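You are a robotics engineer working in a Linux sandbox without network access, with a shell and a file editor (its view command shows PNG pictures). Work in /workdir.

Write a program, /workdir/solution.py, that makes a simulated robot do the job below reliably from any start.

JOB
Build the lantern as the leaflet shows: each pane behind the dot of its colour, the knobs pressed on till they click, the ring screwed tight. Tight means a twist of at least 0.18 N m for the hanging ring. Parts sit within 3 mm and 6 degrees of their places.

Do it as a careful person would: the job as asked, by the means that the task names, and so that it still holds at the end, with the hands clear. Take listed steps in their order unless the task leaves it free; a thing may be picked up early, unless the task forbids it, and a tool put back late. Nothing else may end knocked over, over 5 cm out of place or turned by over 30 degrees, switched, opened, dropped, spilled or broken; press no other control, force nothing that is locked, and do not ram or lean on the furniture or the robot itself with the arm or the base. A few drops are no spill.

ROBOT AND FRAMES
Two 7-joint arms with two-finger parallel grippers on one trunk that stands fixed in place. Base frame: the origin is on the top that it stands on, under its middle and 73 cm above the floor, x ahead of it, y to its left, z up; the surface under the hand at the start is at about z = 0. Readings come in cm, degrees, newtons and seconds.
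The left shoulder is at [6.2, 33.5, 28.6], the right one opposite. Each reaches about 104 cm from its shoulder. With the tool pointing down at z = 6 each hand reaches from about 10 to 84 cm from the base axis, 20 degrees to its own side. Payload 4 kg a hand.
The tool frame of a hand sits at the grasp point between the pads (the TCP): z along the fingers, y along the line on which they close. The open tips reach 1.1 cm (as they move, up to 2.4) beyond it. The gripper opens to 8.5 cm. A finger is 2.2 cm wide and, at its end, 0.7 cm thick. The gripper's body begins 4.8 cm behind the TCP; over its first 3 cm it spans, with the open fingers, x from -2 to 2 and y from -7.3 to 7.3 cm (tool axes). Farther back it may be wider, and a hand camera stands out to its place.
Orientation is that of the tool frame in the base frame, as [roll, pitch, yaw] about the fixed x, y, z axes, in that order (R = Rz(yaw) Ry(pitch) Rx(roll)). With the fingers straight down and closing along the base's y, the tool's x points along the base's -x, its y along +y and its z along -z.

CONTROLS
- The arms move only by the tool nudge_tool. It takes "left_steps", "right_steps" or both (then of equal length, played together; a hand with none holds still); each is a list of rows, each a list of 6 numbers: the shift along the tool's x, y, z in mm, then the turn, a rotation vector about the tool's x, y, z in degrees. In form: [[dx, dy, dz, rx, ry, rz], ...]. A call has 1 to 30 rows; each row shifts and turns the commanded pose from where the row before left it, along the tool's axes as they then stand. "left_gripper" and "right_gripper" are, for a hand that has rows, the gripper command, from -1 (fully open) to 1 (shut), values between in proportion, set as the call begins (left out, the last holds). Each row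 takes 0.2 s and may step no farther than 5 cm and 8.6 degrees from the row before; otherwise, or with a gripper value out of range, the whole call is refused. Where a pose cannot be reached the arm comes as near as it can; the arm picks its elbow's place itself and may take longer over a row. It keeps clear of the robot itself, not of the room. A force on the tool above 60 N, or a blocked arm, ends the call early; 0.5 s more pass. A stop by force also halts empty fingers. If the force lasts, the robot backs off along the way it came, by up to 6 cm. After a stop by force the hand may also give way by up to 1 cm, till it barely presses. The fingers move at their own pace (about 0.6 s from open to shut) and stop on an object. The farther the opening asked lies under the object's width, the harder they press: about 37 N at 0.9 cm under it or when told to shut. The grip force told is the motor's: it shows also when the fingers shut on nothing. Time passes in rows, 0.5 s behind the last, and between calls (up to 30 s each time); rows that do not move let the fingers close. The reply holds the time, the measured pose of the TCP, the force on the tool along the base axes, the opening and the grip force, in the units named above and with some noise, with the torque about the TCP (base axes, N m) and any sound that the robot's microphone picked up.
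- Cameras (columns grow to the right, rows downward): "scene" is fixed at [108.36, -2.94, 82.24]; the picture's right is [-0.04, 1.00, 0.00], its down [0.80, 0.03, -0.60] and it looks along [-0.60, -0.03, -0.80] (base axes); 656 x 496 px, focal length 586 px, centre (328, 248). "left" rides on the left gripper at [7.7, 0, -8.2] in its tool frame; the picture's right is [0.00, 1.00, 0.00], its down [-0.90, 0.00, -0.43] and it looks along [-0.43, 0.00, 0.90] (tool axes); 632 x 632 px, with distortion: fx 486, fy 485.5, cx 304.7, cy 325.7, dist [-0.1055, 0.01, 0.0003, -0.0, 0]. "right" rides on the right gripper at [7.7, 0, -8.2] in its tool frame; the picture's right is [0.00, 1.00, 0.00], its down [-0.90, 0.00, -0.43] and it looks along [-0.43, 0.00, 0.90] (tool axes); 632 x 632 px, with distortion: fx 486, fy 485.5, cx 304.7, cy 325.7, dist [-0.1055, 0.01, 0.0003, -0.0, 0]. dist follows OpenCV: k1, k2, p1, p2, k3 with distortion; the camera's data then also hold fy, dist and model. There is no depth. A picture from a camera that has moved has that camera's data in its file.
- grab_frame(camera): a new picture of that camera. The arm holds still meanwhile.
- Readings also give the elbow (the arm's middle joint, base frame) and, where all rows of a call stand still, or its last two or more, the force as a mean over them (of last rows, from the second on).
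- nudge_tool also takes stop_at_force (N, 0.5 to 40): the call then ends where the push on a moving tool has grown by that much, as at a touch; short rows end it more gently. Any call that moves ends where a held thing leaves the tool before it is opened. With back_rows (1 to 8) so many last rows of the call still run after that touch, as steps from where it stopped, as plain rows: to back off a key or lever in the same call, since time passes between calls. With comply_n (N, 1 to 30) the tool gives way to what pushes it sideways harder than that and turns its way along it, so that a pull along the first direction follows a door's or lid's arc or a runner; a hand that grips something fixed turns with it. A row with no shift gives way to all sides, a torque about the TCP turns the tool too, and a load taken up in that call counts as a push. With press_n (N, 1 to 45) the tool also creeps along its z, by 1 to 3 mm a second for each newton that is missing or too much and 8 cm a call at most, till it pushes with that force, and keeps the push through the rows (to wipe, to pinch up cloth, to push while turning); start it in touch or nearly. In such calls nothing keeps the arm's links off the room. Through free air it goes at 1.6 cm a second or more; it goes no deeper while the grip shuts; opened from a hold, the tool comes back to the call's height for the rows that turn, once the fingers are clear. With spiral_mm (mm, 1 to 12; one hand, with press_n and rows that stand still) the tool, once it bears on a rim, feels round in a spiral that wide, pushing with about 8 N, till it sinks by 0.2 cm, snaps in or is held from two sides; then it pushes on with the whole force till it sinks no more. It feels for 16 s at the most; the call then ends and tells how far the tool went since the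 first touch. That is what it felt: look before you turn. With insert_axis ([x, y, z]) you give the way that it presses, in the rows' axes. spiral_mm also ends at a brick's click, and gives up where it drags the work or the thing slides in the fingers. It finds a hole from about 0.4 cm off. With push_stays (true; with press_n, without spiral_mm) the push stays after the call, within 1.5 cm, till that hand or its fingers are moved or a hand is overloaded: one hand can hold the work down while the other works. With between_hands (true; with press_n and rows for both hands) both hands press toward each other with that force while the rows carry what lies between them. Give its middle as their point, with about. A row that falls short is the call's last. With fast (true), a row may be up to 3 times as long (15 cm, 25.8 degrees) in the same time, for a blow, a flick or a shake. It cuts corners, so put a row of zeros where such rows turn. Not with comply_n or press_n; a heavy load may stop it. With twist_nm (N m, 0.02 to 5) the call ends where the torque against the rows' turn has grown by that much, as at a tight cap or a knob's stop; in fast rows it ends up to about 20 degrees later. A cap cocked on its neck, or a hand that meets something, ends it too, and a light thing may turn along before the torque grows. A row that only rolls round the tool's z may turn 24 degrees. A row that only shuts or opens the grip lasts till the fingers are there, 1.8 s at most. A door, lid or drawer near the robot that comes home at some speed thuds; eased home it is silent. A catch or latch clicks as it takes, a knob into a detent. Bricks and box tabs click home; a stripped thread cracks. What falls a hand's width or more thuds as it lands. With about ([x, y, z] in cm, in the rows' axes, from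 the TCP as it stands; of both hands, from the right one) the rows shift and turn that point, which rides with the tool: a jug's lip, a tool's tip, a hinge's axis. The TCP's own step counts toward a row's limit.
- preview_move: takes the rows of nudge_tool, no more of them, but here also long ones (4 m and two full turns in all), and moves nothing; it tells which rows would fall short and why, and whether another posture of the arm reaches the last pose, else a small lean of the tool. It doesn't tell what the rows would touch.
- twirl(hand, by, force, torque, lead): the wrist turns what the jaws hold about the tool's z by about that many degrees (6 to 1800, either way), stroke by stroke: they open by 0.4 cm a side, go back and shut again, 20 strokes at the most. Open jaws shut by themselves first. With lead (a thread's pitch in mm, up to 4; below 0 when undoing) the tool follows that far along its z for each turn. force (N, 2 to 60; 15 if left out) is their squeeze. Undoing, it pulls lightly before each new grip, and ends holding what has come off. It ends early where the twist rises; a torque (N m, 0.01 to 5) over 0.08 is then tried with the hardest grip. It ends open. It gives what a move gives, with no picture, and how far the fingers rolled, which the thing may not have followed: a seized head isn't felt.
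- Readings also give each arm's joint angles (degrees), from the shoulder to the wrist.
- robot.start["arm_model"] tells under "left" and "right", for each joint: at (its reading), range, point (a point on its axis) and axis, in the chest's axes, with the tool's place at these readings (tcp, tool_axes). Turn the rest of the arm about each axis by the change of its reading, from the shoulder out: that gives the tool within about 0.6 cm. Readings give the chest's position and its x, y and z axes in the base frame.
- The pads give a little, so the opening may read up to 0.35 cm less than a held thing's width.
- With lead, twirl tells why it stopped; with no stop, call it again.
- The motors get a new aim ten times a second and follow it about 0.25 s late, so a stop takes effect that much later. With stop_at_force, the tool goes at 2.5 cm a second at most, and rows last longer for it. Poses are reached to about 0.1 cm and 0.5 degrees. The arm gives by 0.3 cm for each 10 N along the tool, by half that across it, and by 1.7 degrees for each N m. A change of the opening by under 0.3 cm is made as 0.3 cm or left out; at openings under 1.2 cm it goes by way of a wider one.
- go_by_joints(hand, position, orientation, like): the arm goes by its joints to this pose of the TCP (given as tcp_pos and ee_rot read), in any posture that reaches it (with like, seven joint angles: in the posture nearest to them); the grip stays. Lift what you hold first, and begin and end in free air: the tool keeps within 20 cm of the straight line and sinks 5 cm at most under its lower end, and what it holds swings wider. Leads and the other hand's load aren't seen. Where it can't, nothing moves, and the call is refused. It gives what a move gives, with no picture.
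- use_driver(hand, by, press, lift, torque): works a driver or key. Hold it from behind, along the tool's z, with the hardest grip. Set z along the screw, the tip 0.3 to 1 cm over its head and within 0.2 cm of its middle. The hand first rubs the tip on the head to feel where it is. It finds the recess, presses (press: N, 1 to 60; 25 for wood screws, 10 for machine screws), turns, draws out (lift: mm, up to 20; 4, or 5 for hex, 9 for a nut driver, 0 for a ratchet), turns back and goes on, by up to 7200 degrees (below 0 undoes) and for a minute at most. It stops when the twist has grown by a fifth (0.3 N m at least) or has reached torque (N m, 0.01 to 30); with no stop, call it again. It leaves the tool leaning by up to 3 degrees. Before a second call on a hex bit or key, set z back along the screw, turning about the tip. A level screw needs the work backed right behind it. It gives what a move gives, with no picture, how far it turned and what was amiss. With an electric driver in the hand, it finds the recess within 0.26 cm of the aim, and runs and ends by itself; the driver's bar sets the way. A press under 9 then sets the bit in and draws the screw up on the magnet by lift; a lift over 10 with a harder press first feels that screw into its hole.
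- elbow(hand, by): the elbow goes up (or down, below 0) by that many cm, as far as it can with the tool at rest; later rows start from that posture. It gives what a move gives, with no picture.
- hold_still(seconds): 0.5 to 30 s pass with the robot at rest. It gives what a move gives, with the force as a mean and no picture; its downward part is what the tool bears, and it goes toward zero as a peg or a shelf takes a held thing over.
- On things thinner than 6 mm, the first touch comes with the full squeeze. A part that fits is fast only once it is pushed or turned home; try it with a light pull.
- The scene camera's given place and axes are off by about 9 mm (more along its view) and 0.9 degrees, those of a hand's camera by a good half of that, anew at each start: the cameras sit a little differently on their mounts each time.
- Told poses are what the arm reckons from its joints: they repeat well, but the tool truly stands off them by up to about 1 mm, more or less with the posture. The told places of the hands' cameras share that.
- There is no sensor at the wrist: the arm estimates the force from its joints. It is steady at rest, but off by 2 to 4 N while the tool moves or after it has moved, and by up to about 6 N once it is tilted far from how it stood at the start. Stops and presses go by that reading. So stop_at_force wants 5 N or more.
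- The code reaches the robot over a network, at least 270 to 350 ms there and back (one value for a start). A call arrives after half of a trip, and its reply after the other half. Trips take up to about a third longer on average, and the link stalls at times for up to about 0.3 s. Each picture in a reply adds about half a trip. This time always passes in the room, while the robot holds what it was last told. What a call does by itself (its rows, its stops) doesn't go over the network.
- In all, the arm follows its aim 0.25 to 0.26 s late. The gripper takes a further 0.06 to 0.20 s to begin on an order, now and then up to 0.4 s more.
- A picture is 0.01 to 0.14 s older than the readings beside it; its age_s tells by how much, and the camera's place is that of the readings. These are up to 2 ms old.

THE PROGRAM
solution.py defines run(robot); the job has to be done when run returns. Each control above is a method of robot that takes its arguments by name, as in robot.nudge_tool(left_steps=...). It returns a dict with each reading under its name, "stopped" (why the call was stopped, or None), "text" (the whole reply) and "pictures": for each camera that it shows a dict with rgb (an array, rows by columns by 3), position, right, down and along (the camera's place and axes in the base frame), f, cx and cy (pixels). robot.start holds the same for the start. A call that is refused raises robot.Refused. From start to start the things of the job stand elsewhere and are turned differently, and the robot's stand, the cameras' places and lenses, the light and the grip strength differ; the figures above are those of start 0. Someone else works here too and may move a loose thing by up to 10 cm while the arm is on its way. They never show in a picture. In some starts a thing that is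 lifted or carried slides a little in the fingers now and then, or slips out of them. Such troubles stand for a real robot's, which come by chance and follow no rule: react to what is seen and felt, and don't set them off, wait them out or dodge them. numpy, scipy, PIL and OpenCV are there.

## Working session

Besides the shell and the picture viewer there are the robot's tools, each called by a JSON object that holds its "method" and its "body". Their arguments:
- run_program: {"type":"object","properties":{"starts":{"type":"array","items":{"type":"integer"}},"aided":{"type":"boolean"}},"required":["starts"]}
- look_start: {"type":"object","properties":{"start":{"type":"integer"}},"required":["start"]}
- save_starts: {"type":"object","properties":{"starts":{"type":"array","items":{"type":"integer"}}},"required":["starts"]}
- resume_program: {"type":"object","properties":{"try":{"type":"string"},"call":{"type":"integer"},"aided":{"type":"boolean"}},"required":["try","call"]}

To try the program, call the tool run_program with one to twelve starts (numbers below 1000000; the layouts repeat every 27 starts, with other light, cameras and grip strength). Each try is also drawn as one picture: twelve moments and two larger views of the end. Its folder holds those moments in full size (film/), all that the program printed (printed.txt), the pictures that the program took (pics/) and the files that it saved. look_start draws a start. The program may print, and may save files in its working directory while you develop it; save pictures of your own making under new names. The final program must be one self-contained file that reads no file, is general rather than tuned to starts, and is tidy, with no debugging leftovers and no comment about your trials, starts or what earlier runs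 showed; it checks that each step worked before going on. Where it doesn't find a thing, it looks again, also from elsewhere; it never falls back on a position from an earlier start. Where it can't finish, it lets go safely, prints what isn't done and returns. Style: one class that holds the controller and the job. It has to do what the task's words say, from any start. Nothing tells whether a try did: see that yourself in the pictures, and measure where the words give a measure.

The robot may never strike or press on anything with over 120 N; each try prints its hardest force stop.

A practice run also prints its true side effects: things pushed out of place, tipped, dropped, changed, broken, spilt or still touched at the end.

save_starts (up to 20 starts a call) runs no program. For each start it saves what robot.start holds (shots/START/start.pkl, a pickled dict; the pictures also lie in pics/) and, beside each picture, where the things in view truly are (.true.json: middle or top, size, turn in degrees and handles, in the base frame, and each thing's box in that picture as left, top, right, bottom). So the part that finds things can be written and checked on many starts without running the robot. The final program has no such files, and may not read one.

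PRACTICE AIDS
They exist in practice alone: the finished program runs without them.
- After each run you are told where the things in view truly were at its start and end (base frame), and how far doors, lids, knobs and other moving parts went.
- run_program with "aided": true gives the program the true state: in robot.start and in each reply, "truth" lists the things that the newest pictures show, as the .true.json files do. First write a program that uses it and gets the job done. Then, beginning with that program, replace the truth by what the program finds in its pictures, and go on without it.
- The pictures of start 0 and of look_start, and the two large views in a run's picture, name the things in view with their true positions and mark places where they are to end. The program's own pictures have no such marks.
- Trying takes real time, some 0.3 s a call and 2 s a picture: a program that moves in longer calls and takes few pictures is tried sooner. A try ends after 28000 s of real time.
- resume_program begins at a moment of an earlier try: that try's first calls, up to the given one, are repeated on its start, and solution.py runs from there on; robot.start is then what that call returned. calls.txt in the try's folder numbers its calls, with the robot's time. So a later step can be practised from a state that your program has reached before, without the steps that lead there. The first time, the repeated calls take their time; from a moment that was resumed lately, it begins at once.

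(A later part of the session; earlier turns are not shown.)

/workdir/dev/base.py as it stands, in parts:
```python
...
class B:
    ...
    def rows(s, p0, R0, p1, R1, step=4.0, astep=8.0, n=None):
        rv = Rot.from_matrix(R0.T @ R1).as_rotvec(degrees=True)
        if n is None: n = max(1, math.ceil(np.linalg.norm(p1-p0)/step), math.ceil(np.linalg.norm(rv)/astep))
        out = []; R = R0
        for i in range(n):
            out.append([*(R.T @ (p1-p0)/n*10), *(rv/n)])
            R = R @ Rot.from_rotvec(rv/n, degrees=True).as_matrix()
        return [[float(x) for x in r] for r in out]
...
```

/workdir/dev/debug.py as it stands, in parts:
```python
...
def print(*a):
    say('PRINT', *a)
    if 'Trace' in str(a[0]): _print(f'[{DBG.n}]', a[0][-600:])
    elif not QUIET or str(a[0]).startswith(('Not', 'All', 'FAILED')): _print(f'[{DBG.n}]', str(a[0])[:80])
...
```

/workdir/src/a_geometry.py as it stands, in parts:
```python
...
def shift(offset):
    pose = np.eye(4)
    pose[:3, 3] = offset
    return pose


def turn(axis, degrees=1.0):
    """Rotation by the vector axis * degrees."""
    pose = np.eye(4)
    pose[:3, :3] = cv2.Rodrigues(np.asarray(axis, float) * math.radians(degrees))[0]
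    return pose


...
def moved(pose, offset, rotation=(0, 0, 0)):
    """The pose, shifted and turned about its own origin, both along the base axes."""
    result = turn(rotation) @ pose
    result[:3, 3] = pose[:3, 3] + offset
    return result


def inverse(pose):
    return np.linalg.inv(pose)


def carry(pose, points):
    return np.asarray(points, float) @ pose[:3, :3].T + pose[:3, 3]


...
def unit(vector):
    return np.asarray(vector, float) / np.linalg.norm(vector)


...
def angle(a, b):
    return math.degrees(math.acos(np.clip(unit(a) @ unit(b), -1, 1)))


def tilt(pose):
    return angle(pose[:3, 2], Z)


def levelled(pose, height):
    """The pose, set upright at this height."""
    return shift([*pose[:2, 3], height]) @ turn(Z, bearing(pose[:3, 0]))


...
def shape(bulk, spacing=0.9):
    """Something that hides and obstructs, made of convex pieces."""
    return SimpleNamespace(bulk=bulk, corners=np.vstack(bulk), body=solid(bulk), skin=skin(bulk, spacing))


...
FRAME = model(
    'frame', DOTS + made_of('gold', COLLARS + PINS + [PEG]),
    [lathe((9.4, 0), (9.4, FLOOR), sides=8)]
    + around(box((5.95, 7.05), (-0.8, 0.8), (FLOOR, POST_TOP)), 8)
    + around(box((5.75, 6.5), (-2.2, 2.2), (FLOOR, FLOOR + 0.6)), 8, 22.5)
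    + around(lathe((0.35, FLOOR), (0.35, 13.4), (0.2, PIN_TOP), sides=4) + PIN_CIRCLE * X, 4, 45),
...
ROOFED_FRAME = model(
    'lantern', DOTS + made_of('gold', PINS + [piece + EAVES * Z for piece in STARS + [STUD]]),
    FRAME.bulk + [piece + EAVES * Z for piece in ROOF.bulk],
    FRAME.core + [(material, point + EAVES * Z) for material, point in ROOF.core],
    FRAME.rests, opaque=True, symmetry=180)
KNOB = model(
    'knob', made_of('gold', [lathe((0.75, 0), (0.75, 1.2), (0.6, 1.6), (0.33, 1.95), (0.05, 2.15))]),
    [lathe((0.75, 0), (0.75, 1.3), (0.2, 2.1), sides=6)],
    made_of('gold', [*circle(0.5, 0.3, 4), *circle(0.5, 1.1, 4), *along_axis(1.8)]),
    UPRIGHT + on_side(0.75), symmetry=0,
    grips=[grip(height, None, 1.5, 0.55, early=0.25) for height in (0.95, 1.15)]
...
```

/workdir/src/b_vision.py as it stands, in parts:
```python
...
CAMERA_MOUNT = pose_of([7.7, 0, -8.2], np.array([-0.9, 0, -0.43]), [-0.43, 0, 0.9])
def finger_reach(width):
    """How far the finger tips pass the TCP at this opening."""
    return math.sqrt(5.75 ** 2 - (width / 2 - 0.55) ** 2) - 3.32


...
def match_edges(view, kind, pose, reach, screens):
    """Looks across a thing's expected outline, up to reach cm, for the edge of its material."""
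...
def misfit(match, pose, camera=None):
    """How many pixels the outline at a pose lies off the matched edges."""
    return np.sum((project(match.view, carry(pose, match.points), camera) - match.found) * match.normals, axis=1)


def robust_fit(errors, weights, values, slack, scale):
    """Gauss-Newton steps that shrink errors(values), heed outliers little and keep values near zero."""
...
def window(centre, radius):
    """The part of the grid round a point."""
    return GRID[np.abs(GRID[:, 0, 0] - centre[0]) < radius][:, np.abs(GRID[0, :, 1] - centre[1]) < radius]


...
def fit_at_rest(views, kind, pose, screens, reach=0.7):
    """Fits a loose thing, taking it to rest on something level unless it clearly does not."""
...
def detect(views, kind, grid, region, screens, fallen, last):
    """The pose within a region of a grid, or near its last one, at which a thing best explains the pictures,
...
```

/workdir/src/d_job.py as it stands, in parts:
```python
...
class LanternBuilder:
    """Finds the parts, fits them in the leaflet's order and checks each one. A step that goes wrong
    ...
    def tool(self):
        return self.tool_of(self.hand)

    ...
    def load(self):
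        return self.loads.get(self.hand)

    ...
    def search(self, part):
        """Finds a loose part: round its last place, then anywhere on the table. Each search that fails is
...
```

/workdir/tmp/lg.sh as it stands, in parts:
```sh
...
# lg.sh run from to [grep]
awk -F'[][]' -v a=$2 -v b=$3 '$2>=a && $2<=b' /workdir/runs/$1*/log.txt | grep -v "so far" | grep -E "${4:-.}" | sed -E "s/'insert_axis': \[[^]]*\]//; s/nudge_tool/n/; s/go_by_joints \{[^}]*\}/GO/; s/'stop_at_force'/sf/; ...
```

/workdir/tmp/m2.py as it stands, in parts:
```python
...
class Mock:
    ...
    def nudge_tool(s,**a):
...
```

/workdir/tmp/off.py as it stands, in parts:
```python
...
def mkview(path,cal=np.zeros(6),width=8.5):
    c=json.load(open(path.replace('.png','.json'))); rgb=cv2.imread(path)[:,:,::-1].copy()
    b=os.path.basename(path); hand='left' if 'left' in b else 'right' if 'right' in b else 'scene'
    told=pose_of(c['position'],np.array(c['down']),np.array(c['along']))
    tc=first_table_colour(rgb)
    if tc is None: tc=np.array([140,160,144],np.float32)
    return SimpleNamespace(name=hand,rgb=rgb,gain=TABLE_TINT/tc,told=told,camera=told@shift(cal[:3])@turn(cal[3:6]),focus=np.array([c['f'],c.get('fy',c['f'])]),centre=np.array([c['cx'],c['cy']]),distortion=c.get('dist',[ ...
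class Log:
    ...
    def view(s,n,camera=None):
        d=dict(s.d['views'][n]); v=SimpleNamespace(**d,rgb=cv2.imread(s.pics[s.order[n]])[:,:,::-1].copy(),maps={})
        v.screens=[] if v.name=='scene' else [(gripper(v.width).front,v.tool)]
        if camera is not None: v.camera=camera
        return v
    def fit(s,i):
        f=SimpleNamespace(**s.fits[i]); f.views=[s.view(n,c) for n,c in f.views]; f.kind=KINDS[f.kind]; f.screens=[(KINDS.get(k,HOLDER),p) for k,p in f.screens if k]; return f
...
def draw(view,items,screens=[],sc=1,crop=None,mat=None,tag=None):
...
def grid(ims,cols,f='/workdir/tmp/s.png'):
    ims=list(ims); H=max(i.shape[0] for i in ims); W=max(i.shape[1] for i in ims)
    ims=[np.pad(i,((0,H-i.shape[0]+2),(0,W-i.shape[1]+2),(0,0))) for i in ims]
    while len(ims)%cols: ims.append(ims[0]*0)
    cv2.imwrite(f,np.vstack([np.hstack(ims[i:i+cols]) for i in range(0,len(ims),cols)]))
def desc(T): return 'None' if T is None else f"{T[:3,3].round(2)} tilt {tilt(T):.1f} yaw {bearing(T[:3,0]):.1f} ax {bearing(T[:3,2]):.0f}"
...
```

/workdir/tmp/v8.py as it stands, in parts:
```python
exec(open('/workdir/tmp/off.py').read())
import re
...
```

View /workdir/tmp/s.png

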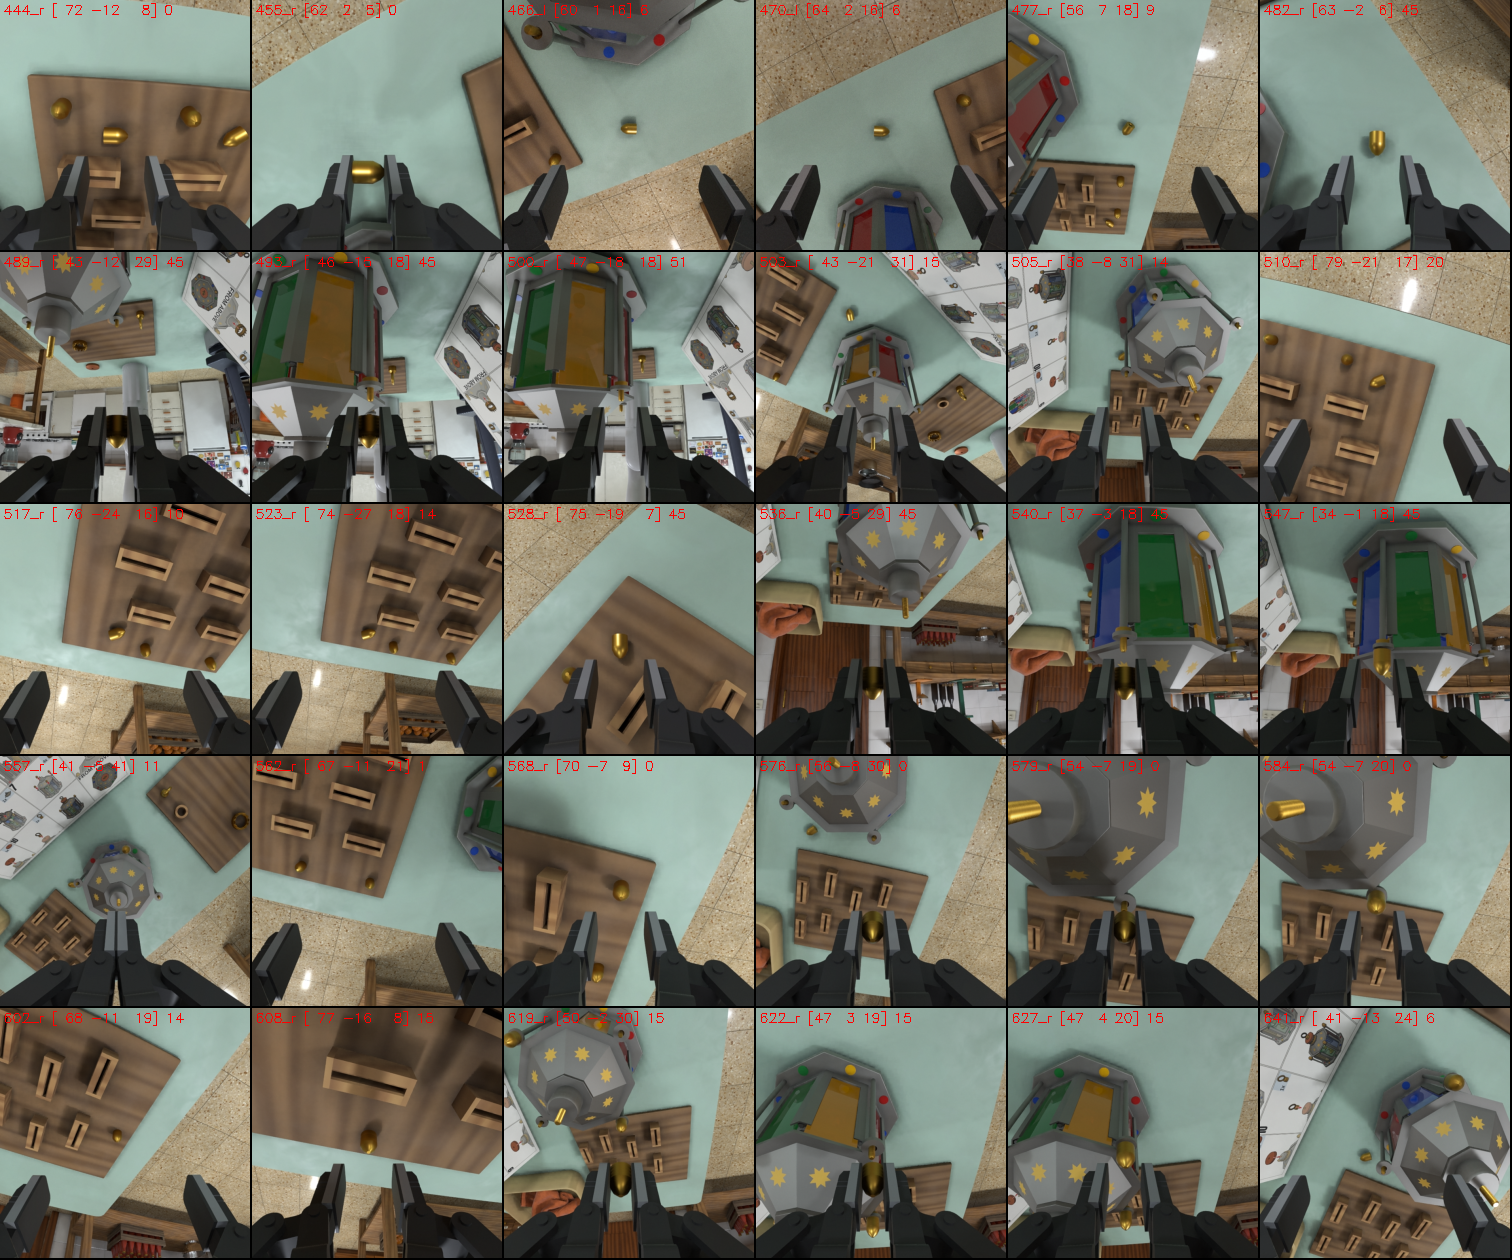

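```bash
cd /workdir && cat src/c_arm.py | sed -n 1,123p; cat > tmp/v9.py <<'EOF'
exec(open('/workdir/tmp/off.py').read())
ims=[]
for n in (489,493,500,540):
    f=glob.glob(f'runs/041_start50048/pics/{n}*.png')[0]; v=mkview(f); t=v.told@inverse(CAMERA_MOUNT); print(n,desc(t),json.load(open(f.replace('.png','.json'))).keys() if n==489 else '')
    ims.append(cv2.resize(v.rgb[300:520,200:400,::-1],None,fx=1.8,fy=1.8,interpolation=cv2.INTER_CUBIC))
grid(ims,4)
EOF
python3 tmp/v9.py; ls runs/041_start50048
```

```text
# ---------------------------------------------------------------- the arm

WRIST, LINK_RADIUS = 31.0, 6.5
COLUMN = lathe(*[(7.5, height) for height in range(0, 60, 3)], sides=16)
STILL = [0.0] * 6
LOWEST_JOINTS = np.array([-165, -120, -170, 14, -170, 12, -165])
HIGHEST_JOINTS = np.array([165, 120, 170, 141, 170, 113, 165])


def read_arm(start, hand):
    """An arm's joint axes in the base frame, which way its last joint rolls the tool, and points on the
    columns that carry the arms."""
    told = start['arm_model'][hand]
    chest = pose_of(start['chest position'], *np.array(start['chest axes'], float)[1:])
    points = carry(chest, told['point'])
    return SimpleNamespace(
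        at=told['at'], points=points, axes=[unit(chest[:3, :3] @ axis) for axis in told['axis']],
        shoulder=np.array([*points[0, :2], points[1, 2]]), floor=np.zeros(GRID.shape[:2]),
        columns=np.vstack([COLUMN + points[0] * [1, side, 0] for side in (1, -1)]),
        spin=np.sign(np.dot(told['axis'][6], told['tool_axes'][2])),
        tool=chest @ pose_of(told['tcp'], *np.array(told['tool_axes'], float)[1:]))


def forward(arm, joints):
    """The tool's pose at these joint angles, with each joint's axis and a point on it."""
    pose, axes, points = np.eye(4), [], []
    for axis, point, at, joint in zip(arm.axes, arm.points, arm.at, joints):
        axes.append(pose[:3, :3] @ axis)
        points.append(carry(pose, point))
        step = turn(axis, joint - at)
        step[:3, 3] = point - step[:3, :3] @ point
        pose = pose @ step
    return pose @ arm.tool, np.array(axes), np.array(points)


def wrist_from_shoulder(arm, tool):
    return tool[:3, 3] - WRIST * tool[:3, 2] - arm.shoulder


def spare(joints):
    return np.minimum(joints - LOWEST_JOINTS, HIGHEST_JOINTS - joints)


def links_clear(arm, points):
    """Whether the upper arm and the forearm stay above the arm's floor, given the points of its joints."""
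    links = np.vstack([np.linspace(arm.shoulder, points[3], 8)[2:], np.linspace(points[3], points[5], 6)])
    return bool(np.all(links[:, 2] > arm.floor[cells(links)]))


def solve(arm, tool):
    """Joint angles with the elbow up that reach a tool pose, all but the last within limits and with the
    links clear of the room; or None."""
    wrist = wrist_from_shoulder(arm, tool)
    if not 22 < np.linalg.norm(wrist) < 72:
        return None
    joints = np.array([np.sign(arm.axes[0][2]) * bearing(wrist), 30, 0, 80, 0, 70, 0])
    pose, axes, _ = forward(arm, joints)
    joints[6] = bearing(tool[:3, 0] @ pose[:3, :3]) * np.sign(axes[6] @ pose[:3, 2])
    used = [0, 1, 3, 4, 5, 6]
    for _ in range(25):
        pose, axes, points = forward(arm, joints)
        offset, rotation = difference(pose, tool)
        error = np.concatenate([offset, 20 * np.radians(rotation)])
        if np.abs(error).max() < 0.05:
            joints = (joints + 180) % 360 - 180
            return joints if spare(joints)[:6].min() > 0 and links_clear(arm, points) else None
        slopes = np.hstack([np.cross(axes, pose[:3, 3] - points), 20 * axes])[used]
        step = np.degrees(np.linalg.solve(slopes @ slopes.T + np.eye(6), slopes @ error))
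        joints[used] += step * min(1, 30 / np.abs(step).max())
    return None


def strain(arm, tool):
    """How near to its limits the arm comes at a tool pose: 0 when at ease, infinite out of reach."""
    joints = solve(arm, tool) if gap(gripper(OPEN / 2), tool, arm.columns) > 2.5 else None
    if joints is None or spare(joints).min() < 0:
        return math.inf
    return float(np.sum(ramp(spare(joints), 25, 0) ** 2))


def rows_between(start, goal, pace, swing=6.0):
    """Rows for nudge_tool that lead straight from one tool pose to another and come to rest there."""
    offset, rotation = difference(start, goal)
    count = math.ceil(max(np.linalg.norm(offset) / pace, np.linalg.norm(rotation) / swing, 1))
    axes = [between(start, goal, i / count)[:3, :3] for i in range(count)]
    return [(np.concatenate([10 * offset @ a, rotation @ a]) / count).tolist() for a in axes] + [STILL]


def rolls(degrees, step):
    """Rows for nudge_tool that turn the tool about its own axis and come to rest."""
    count = math.ceil(abs(degrees) / step)
    return [[0.0] * 5 + [float(degrees / count)]] * count + [STILL] * 2


def gap(thing, pose, points):
    """The least distance, up to 3 cm, between a shape at a pose and some points."""
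    local = carry(inverse(pose), points)
    near = np.all((local > thing.corners.min(axis=0) - 3) & (local < thing.corners.max(axis=0) + 3), axis=1)
    return float(depth_outside(thing.body, local[near]).min(initial=3.0))


def headroom(thing, pose, heights):
    """How far a shape at a pose stays above a height map."""
    points = carry(pose, np.vstack([thing.skin, thing.corners]))
    return float(np.min(points[:, 2] - heights[cells(points)]))


def backed(tool, length):
    return tool @ shift(-length * Z)


def raised(pose, height):
    return moved(pose, height * Z)


def stands(pose):
    return tilt(pose) < 40


def overturned(pose):
    return tilt(pose) > 140
489 [ 42.99 -11.57  29.32] tilt 135.0 yaw -56.8 ax 124 dict_keys(['position', 'right', 'down', 'along', 'f', 'cx', 'cy', 'fy', 'dist', 'model', 'age_s'])
493 [ 45.66 -15.4   18.19] tilt 135.3 yaw -56.0 ax 124 
500 [ 47.43 -18.11  18.33] tilt 129.5 yaw -56.5 ax 124 
540 [36.5  -2.58 18.16] tilt 135.0 yaw 146.2 ax -34 
calls.txt
film
film.png
pics
printed.txt
solution.py
```

View /workdir/tmp/s.png

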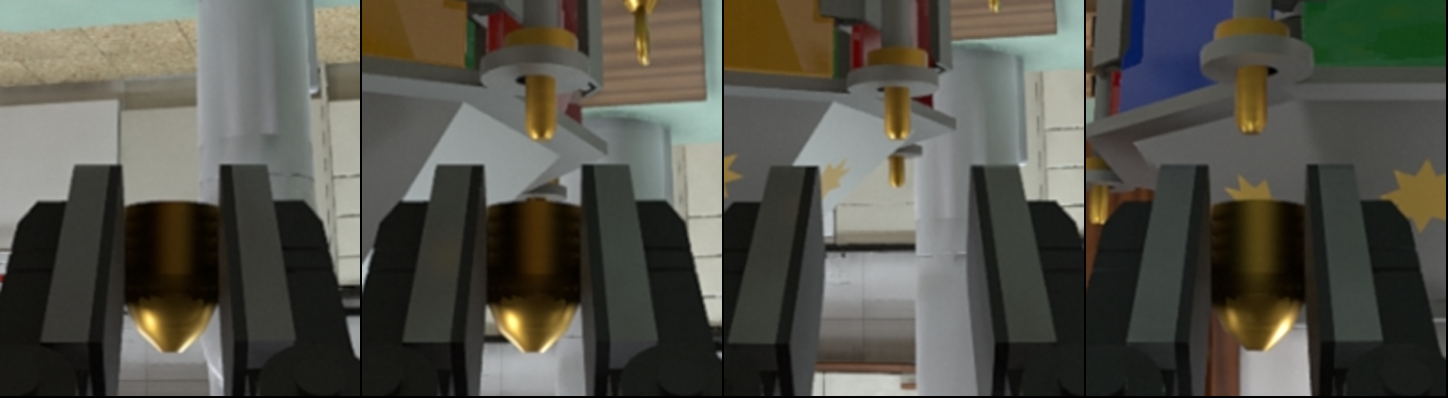

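```bash
cd /workdir && python3 - <<'EOF'
import glob,os
d='runs/041_start50048'
calls=[l.split() for l in open(d+'/calls.txt')]
g=[int(c[0]) for c in calls if c[3]=='grab_frame']
p=sorted(int(os.path.basename(f)[:3]) for f in glob.glob(d+'/pics/*.png') if not os.path.basename(f).startswith('000'))
m=dict(zip(p,g)); print(len(p),len(g),m[489],m[493],m[500])
for c in calls[m[489]-4:m[500]+1]: print(*c)
EOF
cat > solution.py <<'EOF'
import numpy as np
from scipy.spatial.transform import Rotation
def show(r): print(r['right_tcp_pos'], r['right_ee_rot'], r['right_joint angles'], r['right_ft_force'], r['stopped'], [l[:300] for l in r['text'].split('\n') if l and not l.startswith(('time_s','left','right_','chest','stopped'))])
def run(robot):
    r = robot.start; show(r)
    R = Rotation.from_euler('xyz', r['right_ee_rot'], degrees=True).as_matrix()
    down = lambda mm: (mm * -R[2]).tolist() + [0, 0, 0]
    print(robot.preview_move(right_steps=[down(7), down(10), [0, 0, -30, 0, 0, 0]])['text'][:600])
    show(robot.nudge_tool(right_steps=[down(7), [0] * 6], stop_at_force=10))
    show(robot.nudge_tool(right_steps=[down(2.2)] * 5 + [[0] * 6], stop_at_force=7))
    robot.grab_frame(camera='right')
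    show(robot.nudge_tool(right_steps=[[0] * 6] * 3, right_gripper=0.5))
    robot.grab_frame(camera='right')
    show(robot.nudge_tool(right_steps=[[0, 0, -15, 0, 0, 0]] * 2 + [[0] * 6]))
    robot.grab_frame(camera='right')
EOF
```

```text
152 152 438 441 448
435 1146.7 s nudge_tool
436 1150.6 s nudge_tool
437 1160.4 s go_by_joints
438 1160.7 s grab_frame
439 1164.4 s nudge_tool
440 1168.3 s nudge_tool
441 1168.6 s grab_frame
442 1170.1 s nudge_tool
443 1171.9 s nudge_tool
444 1181.2 s nudge_tool
445 1183.5 s nudge_tool
446 1185.1 s nudge_tool
447 1186.4 s nudge_tool
448 1186.8 s grab_frame
449 1190.1 s nudge_tool
```

```bash
cd /workdir && cat > solution.py <<'EOF'
import numpy as np
from scipy.spatial.transform import Rotation
def show(r): print(r['right_tcp_pos'], r['right_ee_rot'], r['right_joint angles'], r['right_ft_force'], r['right_grip_width'], r['stopped'], [l[:300] for l in r['text'].split('\n') if l and not l.startswith(('time_s','left','right_','chest','stopped'))])
def run(robot):
    r = robot.start; show(r)
    R = Rotation.from_euler('xyz', r['right_ee_rot'], degrees=True).as_matrix()
    down = lambda mm: (mm * -R[2]).tolist() + [0, 0, 0]
    robot.grab_frame(camera='right')
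    show(robot.nudge_tool(right_steps=[[0.0] * 6] * 5, press_n=8, spiral_mm=3, insert_axis=(-R[2]).tolist()))
    robot.grab_frame(camera='right')
    show(robot.nudge_tool(right_steps=[down(2.2)] * 3 + [[0] * 6], stop_at_force=7))
    robot.grab_frame(camera='right')
EOF
```

```text
(no output)
```

{"method": "resume_program", "body": {"try": "041_start50048", "call": 443}}

```text
start 50048: the program ran to its end; ended at 1182 s after 5 calls; force stops 0; side effects: farol knob1 is still touched; picture: runs/042_start50048/film.png
truly, at the start (base frame, cm): lantern frame middle [45.9, -5.5, 7.6], turned -146.0 degrees; lantern candlestick middle [36.5, 13.3, 4.6], turned 96.0 degrees; drip pan middle [39.6, 20.9, 1.4], turned 135.0 degrees; lantern candle middle [30.3, 6.4, 3.3], turned -72.0 degrees; red lantern pane middle [65.2, -19.0, 6.8], turned 135.0 degrees; yellow lantern pane middle [66.0, -28.0, 6.8], turned 135.0 degrees; green lantern pane middle [67.2, -12.7, 6.8], turned 135.0 degrees; blue lantern pane middle [72.3, -26.0, 6.8], turned 135.0 degrees; red lantern pane middle [57.0, -27.2, 6.8], turned 135.0 degrees; yellow lantern pane middle [74.2, -19.8, 6.8], turned 135.0 degrees; green lantern pane middle [59.0, -20.9, 6.8], turned 135.0 degrees; blue lantern pane middle [64.1, -34.2, 6.8], turned 135.0 degrees; lantern roof middle [17.2, 21.3, 5.0], turned 137.0 degrees; lantern crown middle [31.3, 26.0, 1.7], turned -168.0 degrees; smoke hood middle [20.2, 40.2, 0.6], turned 66.0 degrees; acorn knob middle [69.6, -6.7, 1.9], turned 135.0 degrees
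truly, at the end (base frame, cm): lantern frame middle [45.9, -5.5, 7.6], turned -146.0 degrees; lantern candlestick middle [45.9, -5.5, 5.6], turned -170.0 degrees; drip pan middle [45.8, -5.5, 7.7], turned -34.0 degrees; lantern candle middle [45.9, -5.5, 10.3], turned 14.0 degrees; red lantern pane middle [42.5, -10.7, 7.8], turned 146.0 degrees; green lantern pane middle [40.7, -2.1, 7.8], turned 56.0 degrees; blue lantern pane middle [52.0, -4.3, 7.8], turned -79.0 degrees; red lantern pane middle [49.4, -0.3, 7.8], turned 146.0 degrees; yellow lantern pane middle [47.1, -11.6, 7.8], turned -169.0 degrees; green lantern pane middle [51.1, -8.9, 7.8], turned -124.0 degrees; lantern roof middle [45.9, -5.5, 18.1], turned 34.0 degrees; lantern crown middle [31.3, 26.0, 1.7], turned -168.0 degrees; smoke hood middle [20.2, 40.2, 0.6], turned 66.0 degrees; acorn knob middle [69.7, -6.7, 1.9], turned 135.0 degrees; acorn knob middle [44.3, -13.4, 15.5], turned -32.0 degrees; acorn knob middle [77.4, -14.5, 1.9], turned 135.0 degrees
[45.84, -15.36, 17.02] [179.5, 44.3, -56.4] [0.5, 42.2, 1.5, 88.8, -36.4, 80.8, -38.9] [-1.9, 2.8, 2.0] 1.48 stopped in row 5 (right hand): the force on the tool changed by as much as was asked; the commanded pose now lies on the row's line, as far along as the tool got ["right joints allow a turn about the tool's z of: [150.0, -300.0]"]
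[45.53, -15.03, 16.03] [179.0, 45.5, -55.8] [0.4, 43.8, 1.0, 88.6, -36.4, 80.8, -38.0] [-0.9, 2.1, 5.2] 1.48 stopped in row 5 (right hand): it sank and bears again, or is held from two sides; the commanded pose is now the measured one ["right joints allow a turn about the tool's z of: [150.0, -300.0]", 'the right tool went since the first touch: [-0.33, 0.32, -0.99]']
[45.52, -15.03, 16.02] [179.2, 45.8, -55.6] [0.3, 44.0, 0.9, 88.6, -36.5, 80.9, -37.7] [-1.4, 3.1, 4.9] 1.48 stopped in row 3 (right hand): the force on the tool changed by as much as was asked; the commanded pose now lies on the row's line, as far along as the tool got ["right joints allow a turn about the tool's z of: [150.0, -300.0]"]
```

```bash
cd /workdir && cp solution.py tmp/probe1.py && cp tmp/final_041.py solution.py
```

```text
(no output)
```

```bash
cd /workdir && for r in 6 33 50044 50038 50037; do echo "== $r"; awk '/CHECKPOINT knob/{k=1} k' runs/040_start$r/log.txt | grep -E "fit#[0-9]+ (lantern)|slide_on|first touch|= take" | sed -E "s/\[[0-9.]+s cpu.*//; s/ +/ /g; s/tilt [0-9.]+ //; s/ ax .*//; s/TEXT.*went since/went/" | cut -c1-130 | head -19; done
```

```text
== 6
[231] = take knob width 2.03 hold [-0.82 -1.07 1.77] 
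[237] = slide_on knob short [-0.05 0.05 0.09] 
[263] = take knob width 1.48 hold [-0.55 -0. 2.81] 
[269] = slide_on knob short [0.04 0.01 0.26] 
[286] = take knob width 1.48 hold [0.05 0. 2.8 ] 
[289] fit#392 lantern v[289] q 0.78 d [-0.01 0. 0.01] [-0.1 -0. 0.1] -> (46.49 -7.02 0.01 yaw 121.9
[292] fit#395 lantern v[289, 292] q 0.79 d [ 0.03 -0.03 0.05] [-0.2 -0.1 -0.1] -> (46.53 -7.05 0.05 yaw 121.9
[294] = slide_on knob short [-0.02 0.04 0.21] 
[297] fit#396 lantern v[297] q 0.79 d [-0.02 0.04 0.07] [-0.1 -0.1 -0.1] -> (46.50 -7.02 0.07 yaw 121.7
== 33
[252] = take knob width 2.08 hold [-0.8 -1.07 1.87] 
[258] = slide_on knob short [-0.06 -0.08 0.08] 
[284] = take knob width 1.47 hold [-0.58 0. 2.74] 
[290] = slide_on knob short [-0.01 0.04 0.29] 
[307] = take knob width 1.47 hold [-0.01 -0. 2.77] 
[310] fit#398 lantern v[310] q 0.77 d [0.11 0.01 0. ] [-0.1 0. -0.2] -> (46.74 -6.98 0.00 yaw 122.1
[313] fit#401 lantern v[310, 313] q 0.77 d [-0.02 -0. 0.02] [-0.1 0. 0. ] -> (46.72 -6.98 0.02 yaw 122.2
[316] went the first touch: [-0.1, 0.09, -0.78]
[317] = slide_on knob short [-0.1 0.05 0.24] 
[320] fit#402 lantern v[320] q 0.77 d [ 0. -0.01 0.01] [-0. 0. 0.] -> (46.72 -6.99 0.01 yaw 122.2
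== 50044
[219] = take knob width 2.09 hold [ 0.4 -1.07 2.21] 
[226] = slide_on knob short [0.01 0.02 0.1 ] 
[252] = take knob width 1.48 hold [-0.54 -0. 2.83] 
[259] = slide_on knob short [-0.08 -0.04 0.29] 
[330] = take knob width 1.48 hold [-0. 0. 2.79] 
[333] fit#456 lantern v[333] q 0.78 d [ 0.05 -0.06 0.05] [ 0. -0. 0.2] -> (45.62 -2.55 0.05 yaw 167.8
[336] fit#459 lantern v[333, 336] q 0.77 d [0.02 0.03 0.09] [ 0.1 -0.2 0.1] -> (45.64 -2.53 0.09 yaw 167.9
[338] = slide_on knob short [-0.02 0.05 0.21] 
[341] fit#460 lantern v[341] q 0.82 d [-0.05 -0.04 0.09] [ 0. -0.2 0. ] -> (45.59 -2.56 0.09 yaw 167.9
== 50038
[240] = take knob width 1.48 hold [1.35 0. 1.47] 
[247] = slide_on knob short [-0.03 -0.06 0.09] 
[272] = take knob width 1.48 hold [0.93 0. 1.78] 
[278] = slide_on knob short [-0.09 0.02 0.11] 
[335] = take knob width 1.48 hold [ 0.06 -0. 2.78] 
[338] fit#432 lantern v[338] q 0.74 d [-0.07 -0.12 0.06] [-0. -0.1 0.2] -> (51.04 -0.98 0.06 yaw 144.8
[341] fit#435 lantern v[338, 341] q 0.76 d [-0. 0.01 0.1 ] [ 0. -0.2 0. ] -> (51.04 -0.97 0.10 yaw 144.8
[343] = slide_on knob short [ 0.02 -0.06 0.39] 
[346] fit#436 lantern v[346] q 0.78 d [-0.03 0.01 0.1 ] [-0. -0.1 -0. ] -> (51.01 -0.96 0.10 yaw 144.7
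== 50037
[254] = take knob width 2.08 hold [-0.75 -1.07 1.78] 
[260] = slide_on knob short [-0.04 0.06 0.24] 
[286] = take knob width 1.48 hold [-0.54 0. 2.8 ] 
[317] = take knob width 1.48 hold [-0.01 0. 2.73] 
[320] fit#456 lantern v[320] q 0.70 d [0.07 0.03 0.03] [ 0.1 0. -0.1] -> (46.53 -6.91 0.03 yaw 121.9
[323] fit#459 lantern v[320, 323] q 0.62 d [-0.02 0.03 0.06] [ 0.2 0.1 -0.1] -> (46.52 -6.87 0.06 yaw 121.9
[325] = slide_on knob short [-0.02 -0.01 0.25] 
[328] fit#460 lantern v[328] q 0.53 d [ 0.01 -0.03 0.07] [ 0.1 0. -0.2] -> (46.53 -6.90 0.07 yaw 121.6
```

```bash
cd /workdir && sed -n 293,312p src/d_job.py; cat > tmp/t51.py <<'EOF'
exec(open('/workdir/tmp/off.py').read())
def mount_of(d,hand,base):
    fs=[f for f in sorted(glob.glob(d+f'/pics/*_{hand}.png')) if 0<int(os.path.basename(f)[:3])<90]
    b=LanternBuilder.__new__(LanternBuilder); found=[]
    for f in fs:
        v=mkview(f); c=v.camera; to=base[:3,3]+7*Z-c[:3,3]
        if angle(to,c[:3,2])>3 or np.linalg.norm(to)>40: continue
        p,q=fit([v],FRAME,base,(1,1,1,2,2,5),[],reach=1.0); p,q=fit([v],FRAME,p,(1,1,1,2,2,5),[],reach=.4)
        if q>.5: found.append((v,p))
    matches=[match_edges(v,FRAME,p,.1,[]) for v,p in found]
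    def errors(values):
        mount, pose = shift(values[:3]) @ turn(values[3:6]), moved(base, values[6:9], values[9:])
        return [misfit(match, pose, match.view.told @ mount) for match in matches]
    values=np.zeros(12)
    for scale in (50,10,3,1.5): values=robust_fit(lambda v: np.concatenate(errors(v)), np.concatenate([m.weight for m in matches]),values,(0.6,)*6+(2,2,.03,.1,.1,5),scale)
    return values[:6],levelled(moved(base,values[6:9],values[9:]),0),len(found)
if __name__=='__main__':
  d='runs/041_start50048'; cal,F,n=mount_of(d,'right',shift([45.9,-5.5,0])@turn(Z,-146)); print(n,cal.round(2),desc(F))
  g=mkview(glob.glob(d+'/pics/482*.png')[0]).gain
  for ns in ((489,493),(536,540)):
    vs=[mkview(glob.glob(d+f'/pics/{n}*.png')[0],cal,1.48) for n in ns]
    for v in vs: v.gain=g
    p=F; ims=[]
    for k in (1,2):
        p,q=fit(vs[:k],ROOFED_FRAME,levelled(p,0),(1,1,.1,.15,.15,5),[],reach=.5); print(ns[:k],desc(p),round(q,2))
    ims=[draw(v,[(ROOFED_FRAME,p)]) for v in vs]
    if ns[0]==489: grid(ims,2)
EOF
python3 tmp/t51.py
```

```text
                                    values, (0.6, 0.6, 0.6, 0.6, 0.6, 0.6, 2, 2, 0.03, 0.1, 0.1, 5), scale)
            self.frame.pose = levelled(moved(base, values[6:9], values[9:]), 0)
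            if all(np.average(np.abs(e), weights=m.weight) < 2.0 for e, m in zip(errors(values), matches)):
                self.mounts[self.hand] = shift(values[:3]) @ turn(values[3:6])
                return views
        raise RuntimeError(f'the {self.hand} camera could not be calibrated')

    def sight_frame(self, view):
        """The frame's pose as a single picture of a camera that may sit askew shows it."""
        grid = window(self.frame.pose[:3, 3], 15) if self.frame else GRID
        poses = guesses(layers([view], grid, []), grid, FRAME, self.table.top[cells(grid)], (0.0,))[:3]
        pose, quality = max((fit([view], FRAME, pose, (1, 1, 1, 1, 1, 5), []) for pose in poses),
                            key=lambda found: found[1], default=(None, 0.0))
        return (nearest_alike(FRAME, pose, self.frame.pose) if self.frame and quality else pose), quality

    def find_frame(self, views):
        self.frame = None
        pose, quality = max(map(self.sight_frame, views), key=lambda found: found[1], default=(None, 0.0))
        if quality < SURE:
            raise RuntimeError('the frame is nowhere to be seen')
6 [ 0.03 -0.21  0.05 -0.2   0.65  0.08] [46.03 -5.42  0.  ] tilt 0.0 yaw -146.3 ax 0
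(489,) [45.98 -5.39  0.03] tilt 0.0 yaw -146.0 ax 56 0.58
(489, 493) [45.95 -5.47  0.02] tilt 0.3 yaw -146.1 ax 70 0.49
(536,) [46.04 -5.39  0.03] tilt 0.1 yaw -146.6 ax 69 0.63
(536, 540) [46.02 -5.45 -0.03] tilt 0.3 yaw -146.7 ax 41 0.53
```

View /workdir/tmp/s.png

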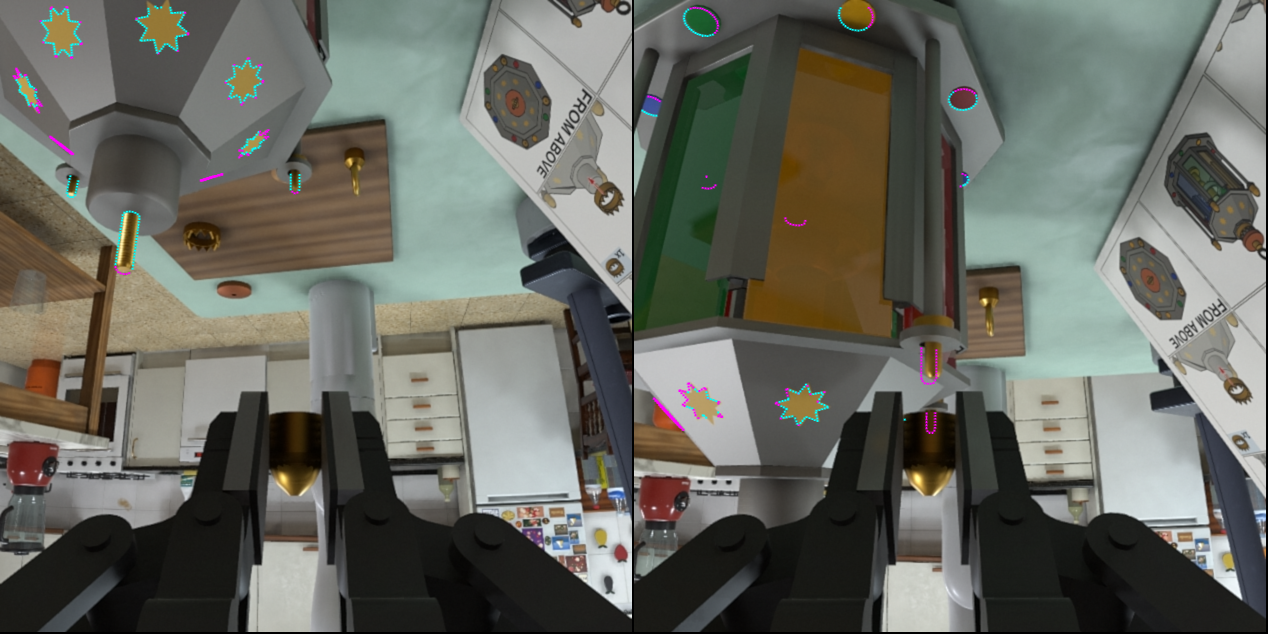

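```bash
cd /workdir && cat > tmp/t52.py <<'EOF'
__name__='x'
exec(open('/workdir/tmp/t51.py').read())
d='runs/041_start50048'; cal=np.array([ 0.03,-0.21,0.05,-0.2,0.65,0.08])
V=lambda n,w=8.5: mkview(glob.glob(d+f'/pics/{n}*.png')[0],cal,w)
v482=V(482,3.1); t=v482.told@inverse(CAMERA_MOUNT); tool=t@shift(5*Z); print('tool',desc(tool))
p,q=detect([V(466),V(470)],KNOB,window(tool[:3,3],8),np.ones(window(tool[:3,3],8).shape[:2],bool),[],False,None); print(desc(p),q)
for vs in ([V(477)],[V(477),v482]):
    p,q=fit_at_rest(vs,KNOB,p,[]); print(desc(p),round(q,2))
hold=inverse(tool)@p; hold[1,3]-=carry(hold,.95*Z)[1]; print('hold',hold[:3,3].round(2),hold[:3,2].round(2))
ims=[]
for n in (489,493):
    v=V(n,1.48); v.gain=v482.gain; tool=v.told@inverse(CAMERA_MOUNT); pose=tool@hold
    pads = tool @ shift((finger_reach(1.48) - 0.8) * Z)
    across, _, along = 0.05 + 0.4 * np.abs(tool[2, :3])
    firm = fit([v], KNOB, pose, (0.002, 0.04, 0.002, 0.25, 0.01, 0.5), [], pads, 0.2)
    slid = fit([v], KNOB, firm[0], (across, 0.02, along, 0.1, 2, 0.3), [], pads)
    for nm,(P,q) in (('firm',firm),('slid',slid)): print(n,nm,round(q,2),'ahead %.2f below %.2f'%(np.linalg.norm((P-tool)[:2,3]),(tool-P)[2,3]),'tilt %.1f'%tilt(P)); ims.append(draw(v,[(KNOB,P)],crop='auto',sc=250))
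grid(ims,4)
EOF
python3 tmp/t52.py; sed -n 428,437p runs/041_start50048/calls.txt | tr '\n' ';'
```

```text
tool [62.24  0.9   2.8 ] tilt 134.9 yaw 108.6 ax 109
[61.15  3.37  0.75] tilt 90.0 yaw 17.9 ax -72 0.45581522024419846
[61.54  2.68  0.75] tilt 90.0 yaw 18.8 ax -71 0.81
[61.57  2.61  0.73] tilt 90.0 yaw 18.2 ax -72 0.9
hold [-0.17  0.01  2.76] [-0.71 -0.01 -0.71]
489 firm 0.35 ahead 2.08 below 1.83 tilt 0.9
489 slid 0.76 ahead 2.44 below 1.94 tilt 1.0
493 firm 0.32 ahead 2.06 below 1.84 tilt 0.7
493 slid 0.77 ahead 2.40 below 1.96 tilt 0.7
428 1126.8 s go_by_joints;429 1128.8 s nudge_tool;430 1138.0 s nudge_tool;431 1138.3 s grab_frame;432 1140.5 s nudge_tool;433 1142.7 s nudge_tool;434 1144.5 s nudge_tool;435 1146.7 s nudge_tool;436 1150.6 s nudge_tool;437 1160.4 s go_by_joints;
```

View /workdir/tmp/s.png

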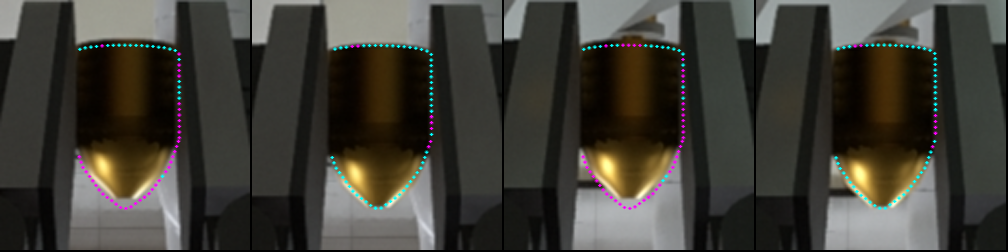

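```bash
cd /workdir && cat > tmp/t53.py <<'EOF'
exec(open('/workdir/tmp/off.py').read())
import collections
tot=collections.Counter(); rows=[]
for f in sorted(glob.glob('runs/0[234]*/log.pkl')):
    try: d=pickle.load(open(f,'rb'))
    except Exception: continue
    F=d['fits']
    for a,b in zip(F,F[1:]):
        if tuple(a['slack'])==(0.002, 0.04, 0.002, 0.25, 0.01, 0.5) and b['hinge'] is not None and b['slack'][4]==2 and 'pane' not in a['kind']:
            lean=180-tilt(b['hinge']); tot[a['kind'],lean>25]+=1
            off=(b['out']-a['out'])[:3,3]
            if b['q']>max(a['q']+.1,.55) and np.linalg.norm(off)>.3:
                ray=unit(a['out'][:3,3]-b['views'][0][1][:3,3]); rows.append((np.linalg.norm(np.cross(off,ray)),f[5:-8],a['n'],a['kind'],lean,off@ray,np.linalg.norm(off[:2]),off[2],a['q'],b['q']))
print(dict(tot)); rows.sort(); print(len(rows))
for r in rows[:22]: print('across %.2f %s %d %s lean %.0f along %.2f horiz %.2f dz %.2f q %.2f %.2f'%r)
EOF
python3 tmp/t53.py
```

```text
{('candlestick', False): 150, ('drip pan', False): 148, ('candle', False): 122, ('roof', False): 124, ('knob', False): 393, ('knob', True): 150, ('crown', False): 120, ('smoke hood', False): 138, ('ring', False): 123, ('roof', True): 26, ('ring', True): 24, ('crown', True): 30, ('candlestick', True): 16, ('candle', True): 12, ('smoke hood', True): 21, ('drip pan', True): 10}
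53
across 0.00 020_start13 78 candlestick lean 15 along 0.39 horiz 0.22 dz -0.32 q 0.65 0.82
across 0.01 032_start1073 126 candle lean 1 along 0.33 horiz 0.16 dz -0.28 q 0.51 0.77
across 0.01 036_start50017 78 candlestick lean 15 along 0.31 horiz 0.17 dz -0.26 q 0.70 0.80
across 0.01 023_start56 163 candle lean 1 along 0.33 horiz 0.16 dz -0.29 q 0.47 0.71
across 0.01 032_start1079 455 knob lean 45 along 0.33 horiz 0.33 dz -0.07 q 0.57 0.69
across 0.02 032_start1063 363 knob lean 45 along 0.37 horiz 0.36 dz -0.06 q 0.56 0.76
across 0.02 023_start11 359 knob lean 36 along 0.35 horiz 0.03 dz -0.34 q 0.66 0.77
across 0.02 026_start148 78 candlestick lean 15 along 0.34 horiz 0.22 dz -0.26 q 0.55 0.80
across 0.03 023_start26 115 candlestick lean 75 along 0.30 horiz 0.17 dz -0.25 q 0.53 0.76
across 0.03 032_start1001 531 knob lean 30 along 0.33 horiz 0.29 dz -0.17 q 0.55 0.66
across 0.03 032_start1064 389 knob lean 30 along 0.37 horiz 0.35 dz -0.11 q 0.56 0.72
across 0.03 026_start128 361 knob lean 45 along 0.42 horiz 0.10 dz -0.41 q 0.54 0.86
across 0.04 023_start14 125 candle lean 2 along 0.47 horiz 0.27 dz -0.38 q 0.46 0.71
across 0.04 023_start56 519 knob lean 45 along 0.33 horiz 0.34 dz -0.01 q 0.55 0.66
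across 0.04 023_start78 481 knob lean 45 along 0.37 horiz 0.36 dz -0.10 q 0.56 0.70
across 0.04 032_start1073 389 knob lean 43 along 0.32 horiz 0.09 dz -0.31 q 0.65 0.82
across 0.05 023_start14 122 candle lean 0 along -0.44 horiz 0.17 dz 0.41 q 0.51 0.61
across 0.06 026_start128 402 knob lean 45 along 0.30 horiz 0.31 dz 0.01 q 0.45 0.55
across 0.06 032_start1001 567 crown lean 15 along -0.35 horiz 0.31 dz 0.17 q 0.59 0.73
across 0.06 026_start125 460 knob lean 45 along 0.42 horiz 0.40 dz -0.14 q 0.29 0.61
across 0.06 032_start1069 571 knob lean 30 along 0.31 horiz 0.08 dz -0.30 q 0.42 0.62
across 0.07 032_start1073 386 knob lean 45 along 0.49 horiz 0.15 dz -0.47 q 0.45 0.81
```

```bash
cd /workdir && sed -i 's/rows\[:22\]/rows[22:]/' tmp/t53.py && python3 tmp/t53.py | tail -n +3 | sed 's/_start/_/; s/candlestick/stick/; s/across //; s/lean //; s/along /a/; s/horiz /h/; s/dz /z/'
```

```text
0.07 024_116 565 ring 53 a-0.62 h0.62 z0.09 q 0.37 0.65
0.07 023_78 407 knob 45 a0.36 h0.34 z-0.14 q 0.28 0.62
0.08 022_8 75 ring 53 a-0.80 h0.80 z0.10 q 0.38 0.72
0.08 020_20 358 knob 45 a0.45 h0.16 z-0.43 q 0.50 0.82
0.08 034_1064 93 stick 15 a0.35 h0.27 z-0.23 q 0.52 0.76
0.08 024_121 481 knob 45 a0.31 h0.32 z0.02 q 0.49 0.69
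0.09 032_1073 123 candle 0 a-0.31 h0.08 z0.31 q 0.44 0.58
0.09 022_68 80 ring 50 a-0.45 h0.45 z0.10 q 0.36 0.82
0.10 040_50037 130 drip pan 0 a0.29 h0.08 z-0.29 q 0.35 0.94
0.10 023_56 160 candle 0 a-0.29 h0.05 z0.31 q 0.36 0.55
0.12 020_23 120 candle 0 a-0.37 h0.06 z0.38 q 0.31 0.57
0.13 034_1063 340 smoke hood 0 a0.29 h0.08 z-0.31 q 0.51 0.80
0.15 032_1040 428 knob 0 a0.27 h0.03 z-0.31 q 0.19 0.64
0.16 023_11 576 ring 0 a0.35 h0.32 z-0.23 q 0.38 0.64
0.18 040_50037 104 stick 34 a0.31 h0.35 z-0.08 q 0.70 0.82
0.19 036_50017 262 crown 0 a0.24 h0.02 z-0.30 q 0.20 0.57
0.19 024_114 442 knob 0 a0.27 h0.00 z-0.33 q 0.25 0.71
0.19 024_111 413 knob 30 a0.29 h0.19 z-0.29 q 0.21 0.72
0.22 034_1070 380 smoke hood 0 a0.40 h0.10 z-0.45 q 0.15 0.80
0.29 034_1064 169 drip pan 1 a0.47 h0.08 z-0.54 q 0.07 0.85
0.29 024_114 675 ring 0 a0.37 h0.44 z-0.17 q 0.53 0.67
0.30 026_131 500 knob 0 a0.43 h0.01 z-0.52 q 0.15 0.63
0.31 032_1073 424 knob 45 a0.24 h0.18 z-0.35 q 0.14 0.64
0.35 032_1070 656 smoke hood 30 a0.18 h0.02 z-0.39 q 0.17 0.66
0.36 026_148 391 knob 45 a0.26 h0.20 z-0.40 q 0.19 0.73
0.37 032_1014 97 drip pan 0 a0.49 h0.03 z-0.61 q 0.03 0.74
0.40 024_114 125 candle 60 a0.57 h0.56 z-0.42 q 0.28 0.58
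0.40 026_129 649 ring 2 a0.55 h0.62 z-0.28 q 0.45 0.59
0.49 040_33 167 candle 45 a0.05 h0.47 z-0.11 q 0.16 0.58
0.55 023_56 76 stick 75 a0.41 h0.67 z-0.17 q 0.18 0.87
0.84 026_129 646 ring 0 a1.19 h0.11 z-1.45 q 0.15 0.63
```

```bash
cd /workdir && python3 - <<'EOF'
import glob,re,numpy as np,collections
rows=collections.defaultdict(list)
for f in sorted(glob.glob('runs/0[234]*/log.txt')):
    L=open(f).read().split('\n')
    for i,l in enumerate(L):
        m=re.search(r'\[(\d+)\]\s*= slide_on (.*?) short \[(.*?)\]',l)
        if m:
            v=np.array(m.group(3).split(),float); k=m.group(2).split()[-1]
            nxt=next((x for x in L[i+1:] if 'PRINT' in x or '= install' in x or '= slide_on' in x),'')
            rows[k].append((np.hypot(*v[:2]),v[2],f[5:-8],m.group(1),re.sub(r'\[.*?\]','',nxt).strip()[:40]))
for k,r in rows.items():
    r.sort(reverse=True); print(k,len(r))
    for x in r[:6]:
        if x[0]>0.4: print('   %.2f %.2f %s %s %s'%x)
EOF
```

```text
candlestick 89
   0.58 -0.23 036_start50017 85 = install candlestick
pan 84
candle 70
pane 482
roof 75
   0.49 1.23 032_start1070 366 PRINT roof: the lantern is nowhere to be
knob 301
   0.95 0.10 026_start123 473 = install knob
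   0.85 -0.06 026_start132 534 = install knob
   0.53 0.19 032_start1030 451 = install knob
   0.49 0.24 026_start125 467 = install knob
crown 80
   0.48 0.26 032_start1001 574 = install crown
hood 84
ring 71
```

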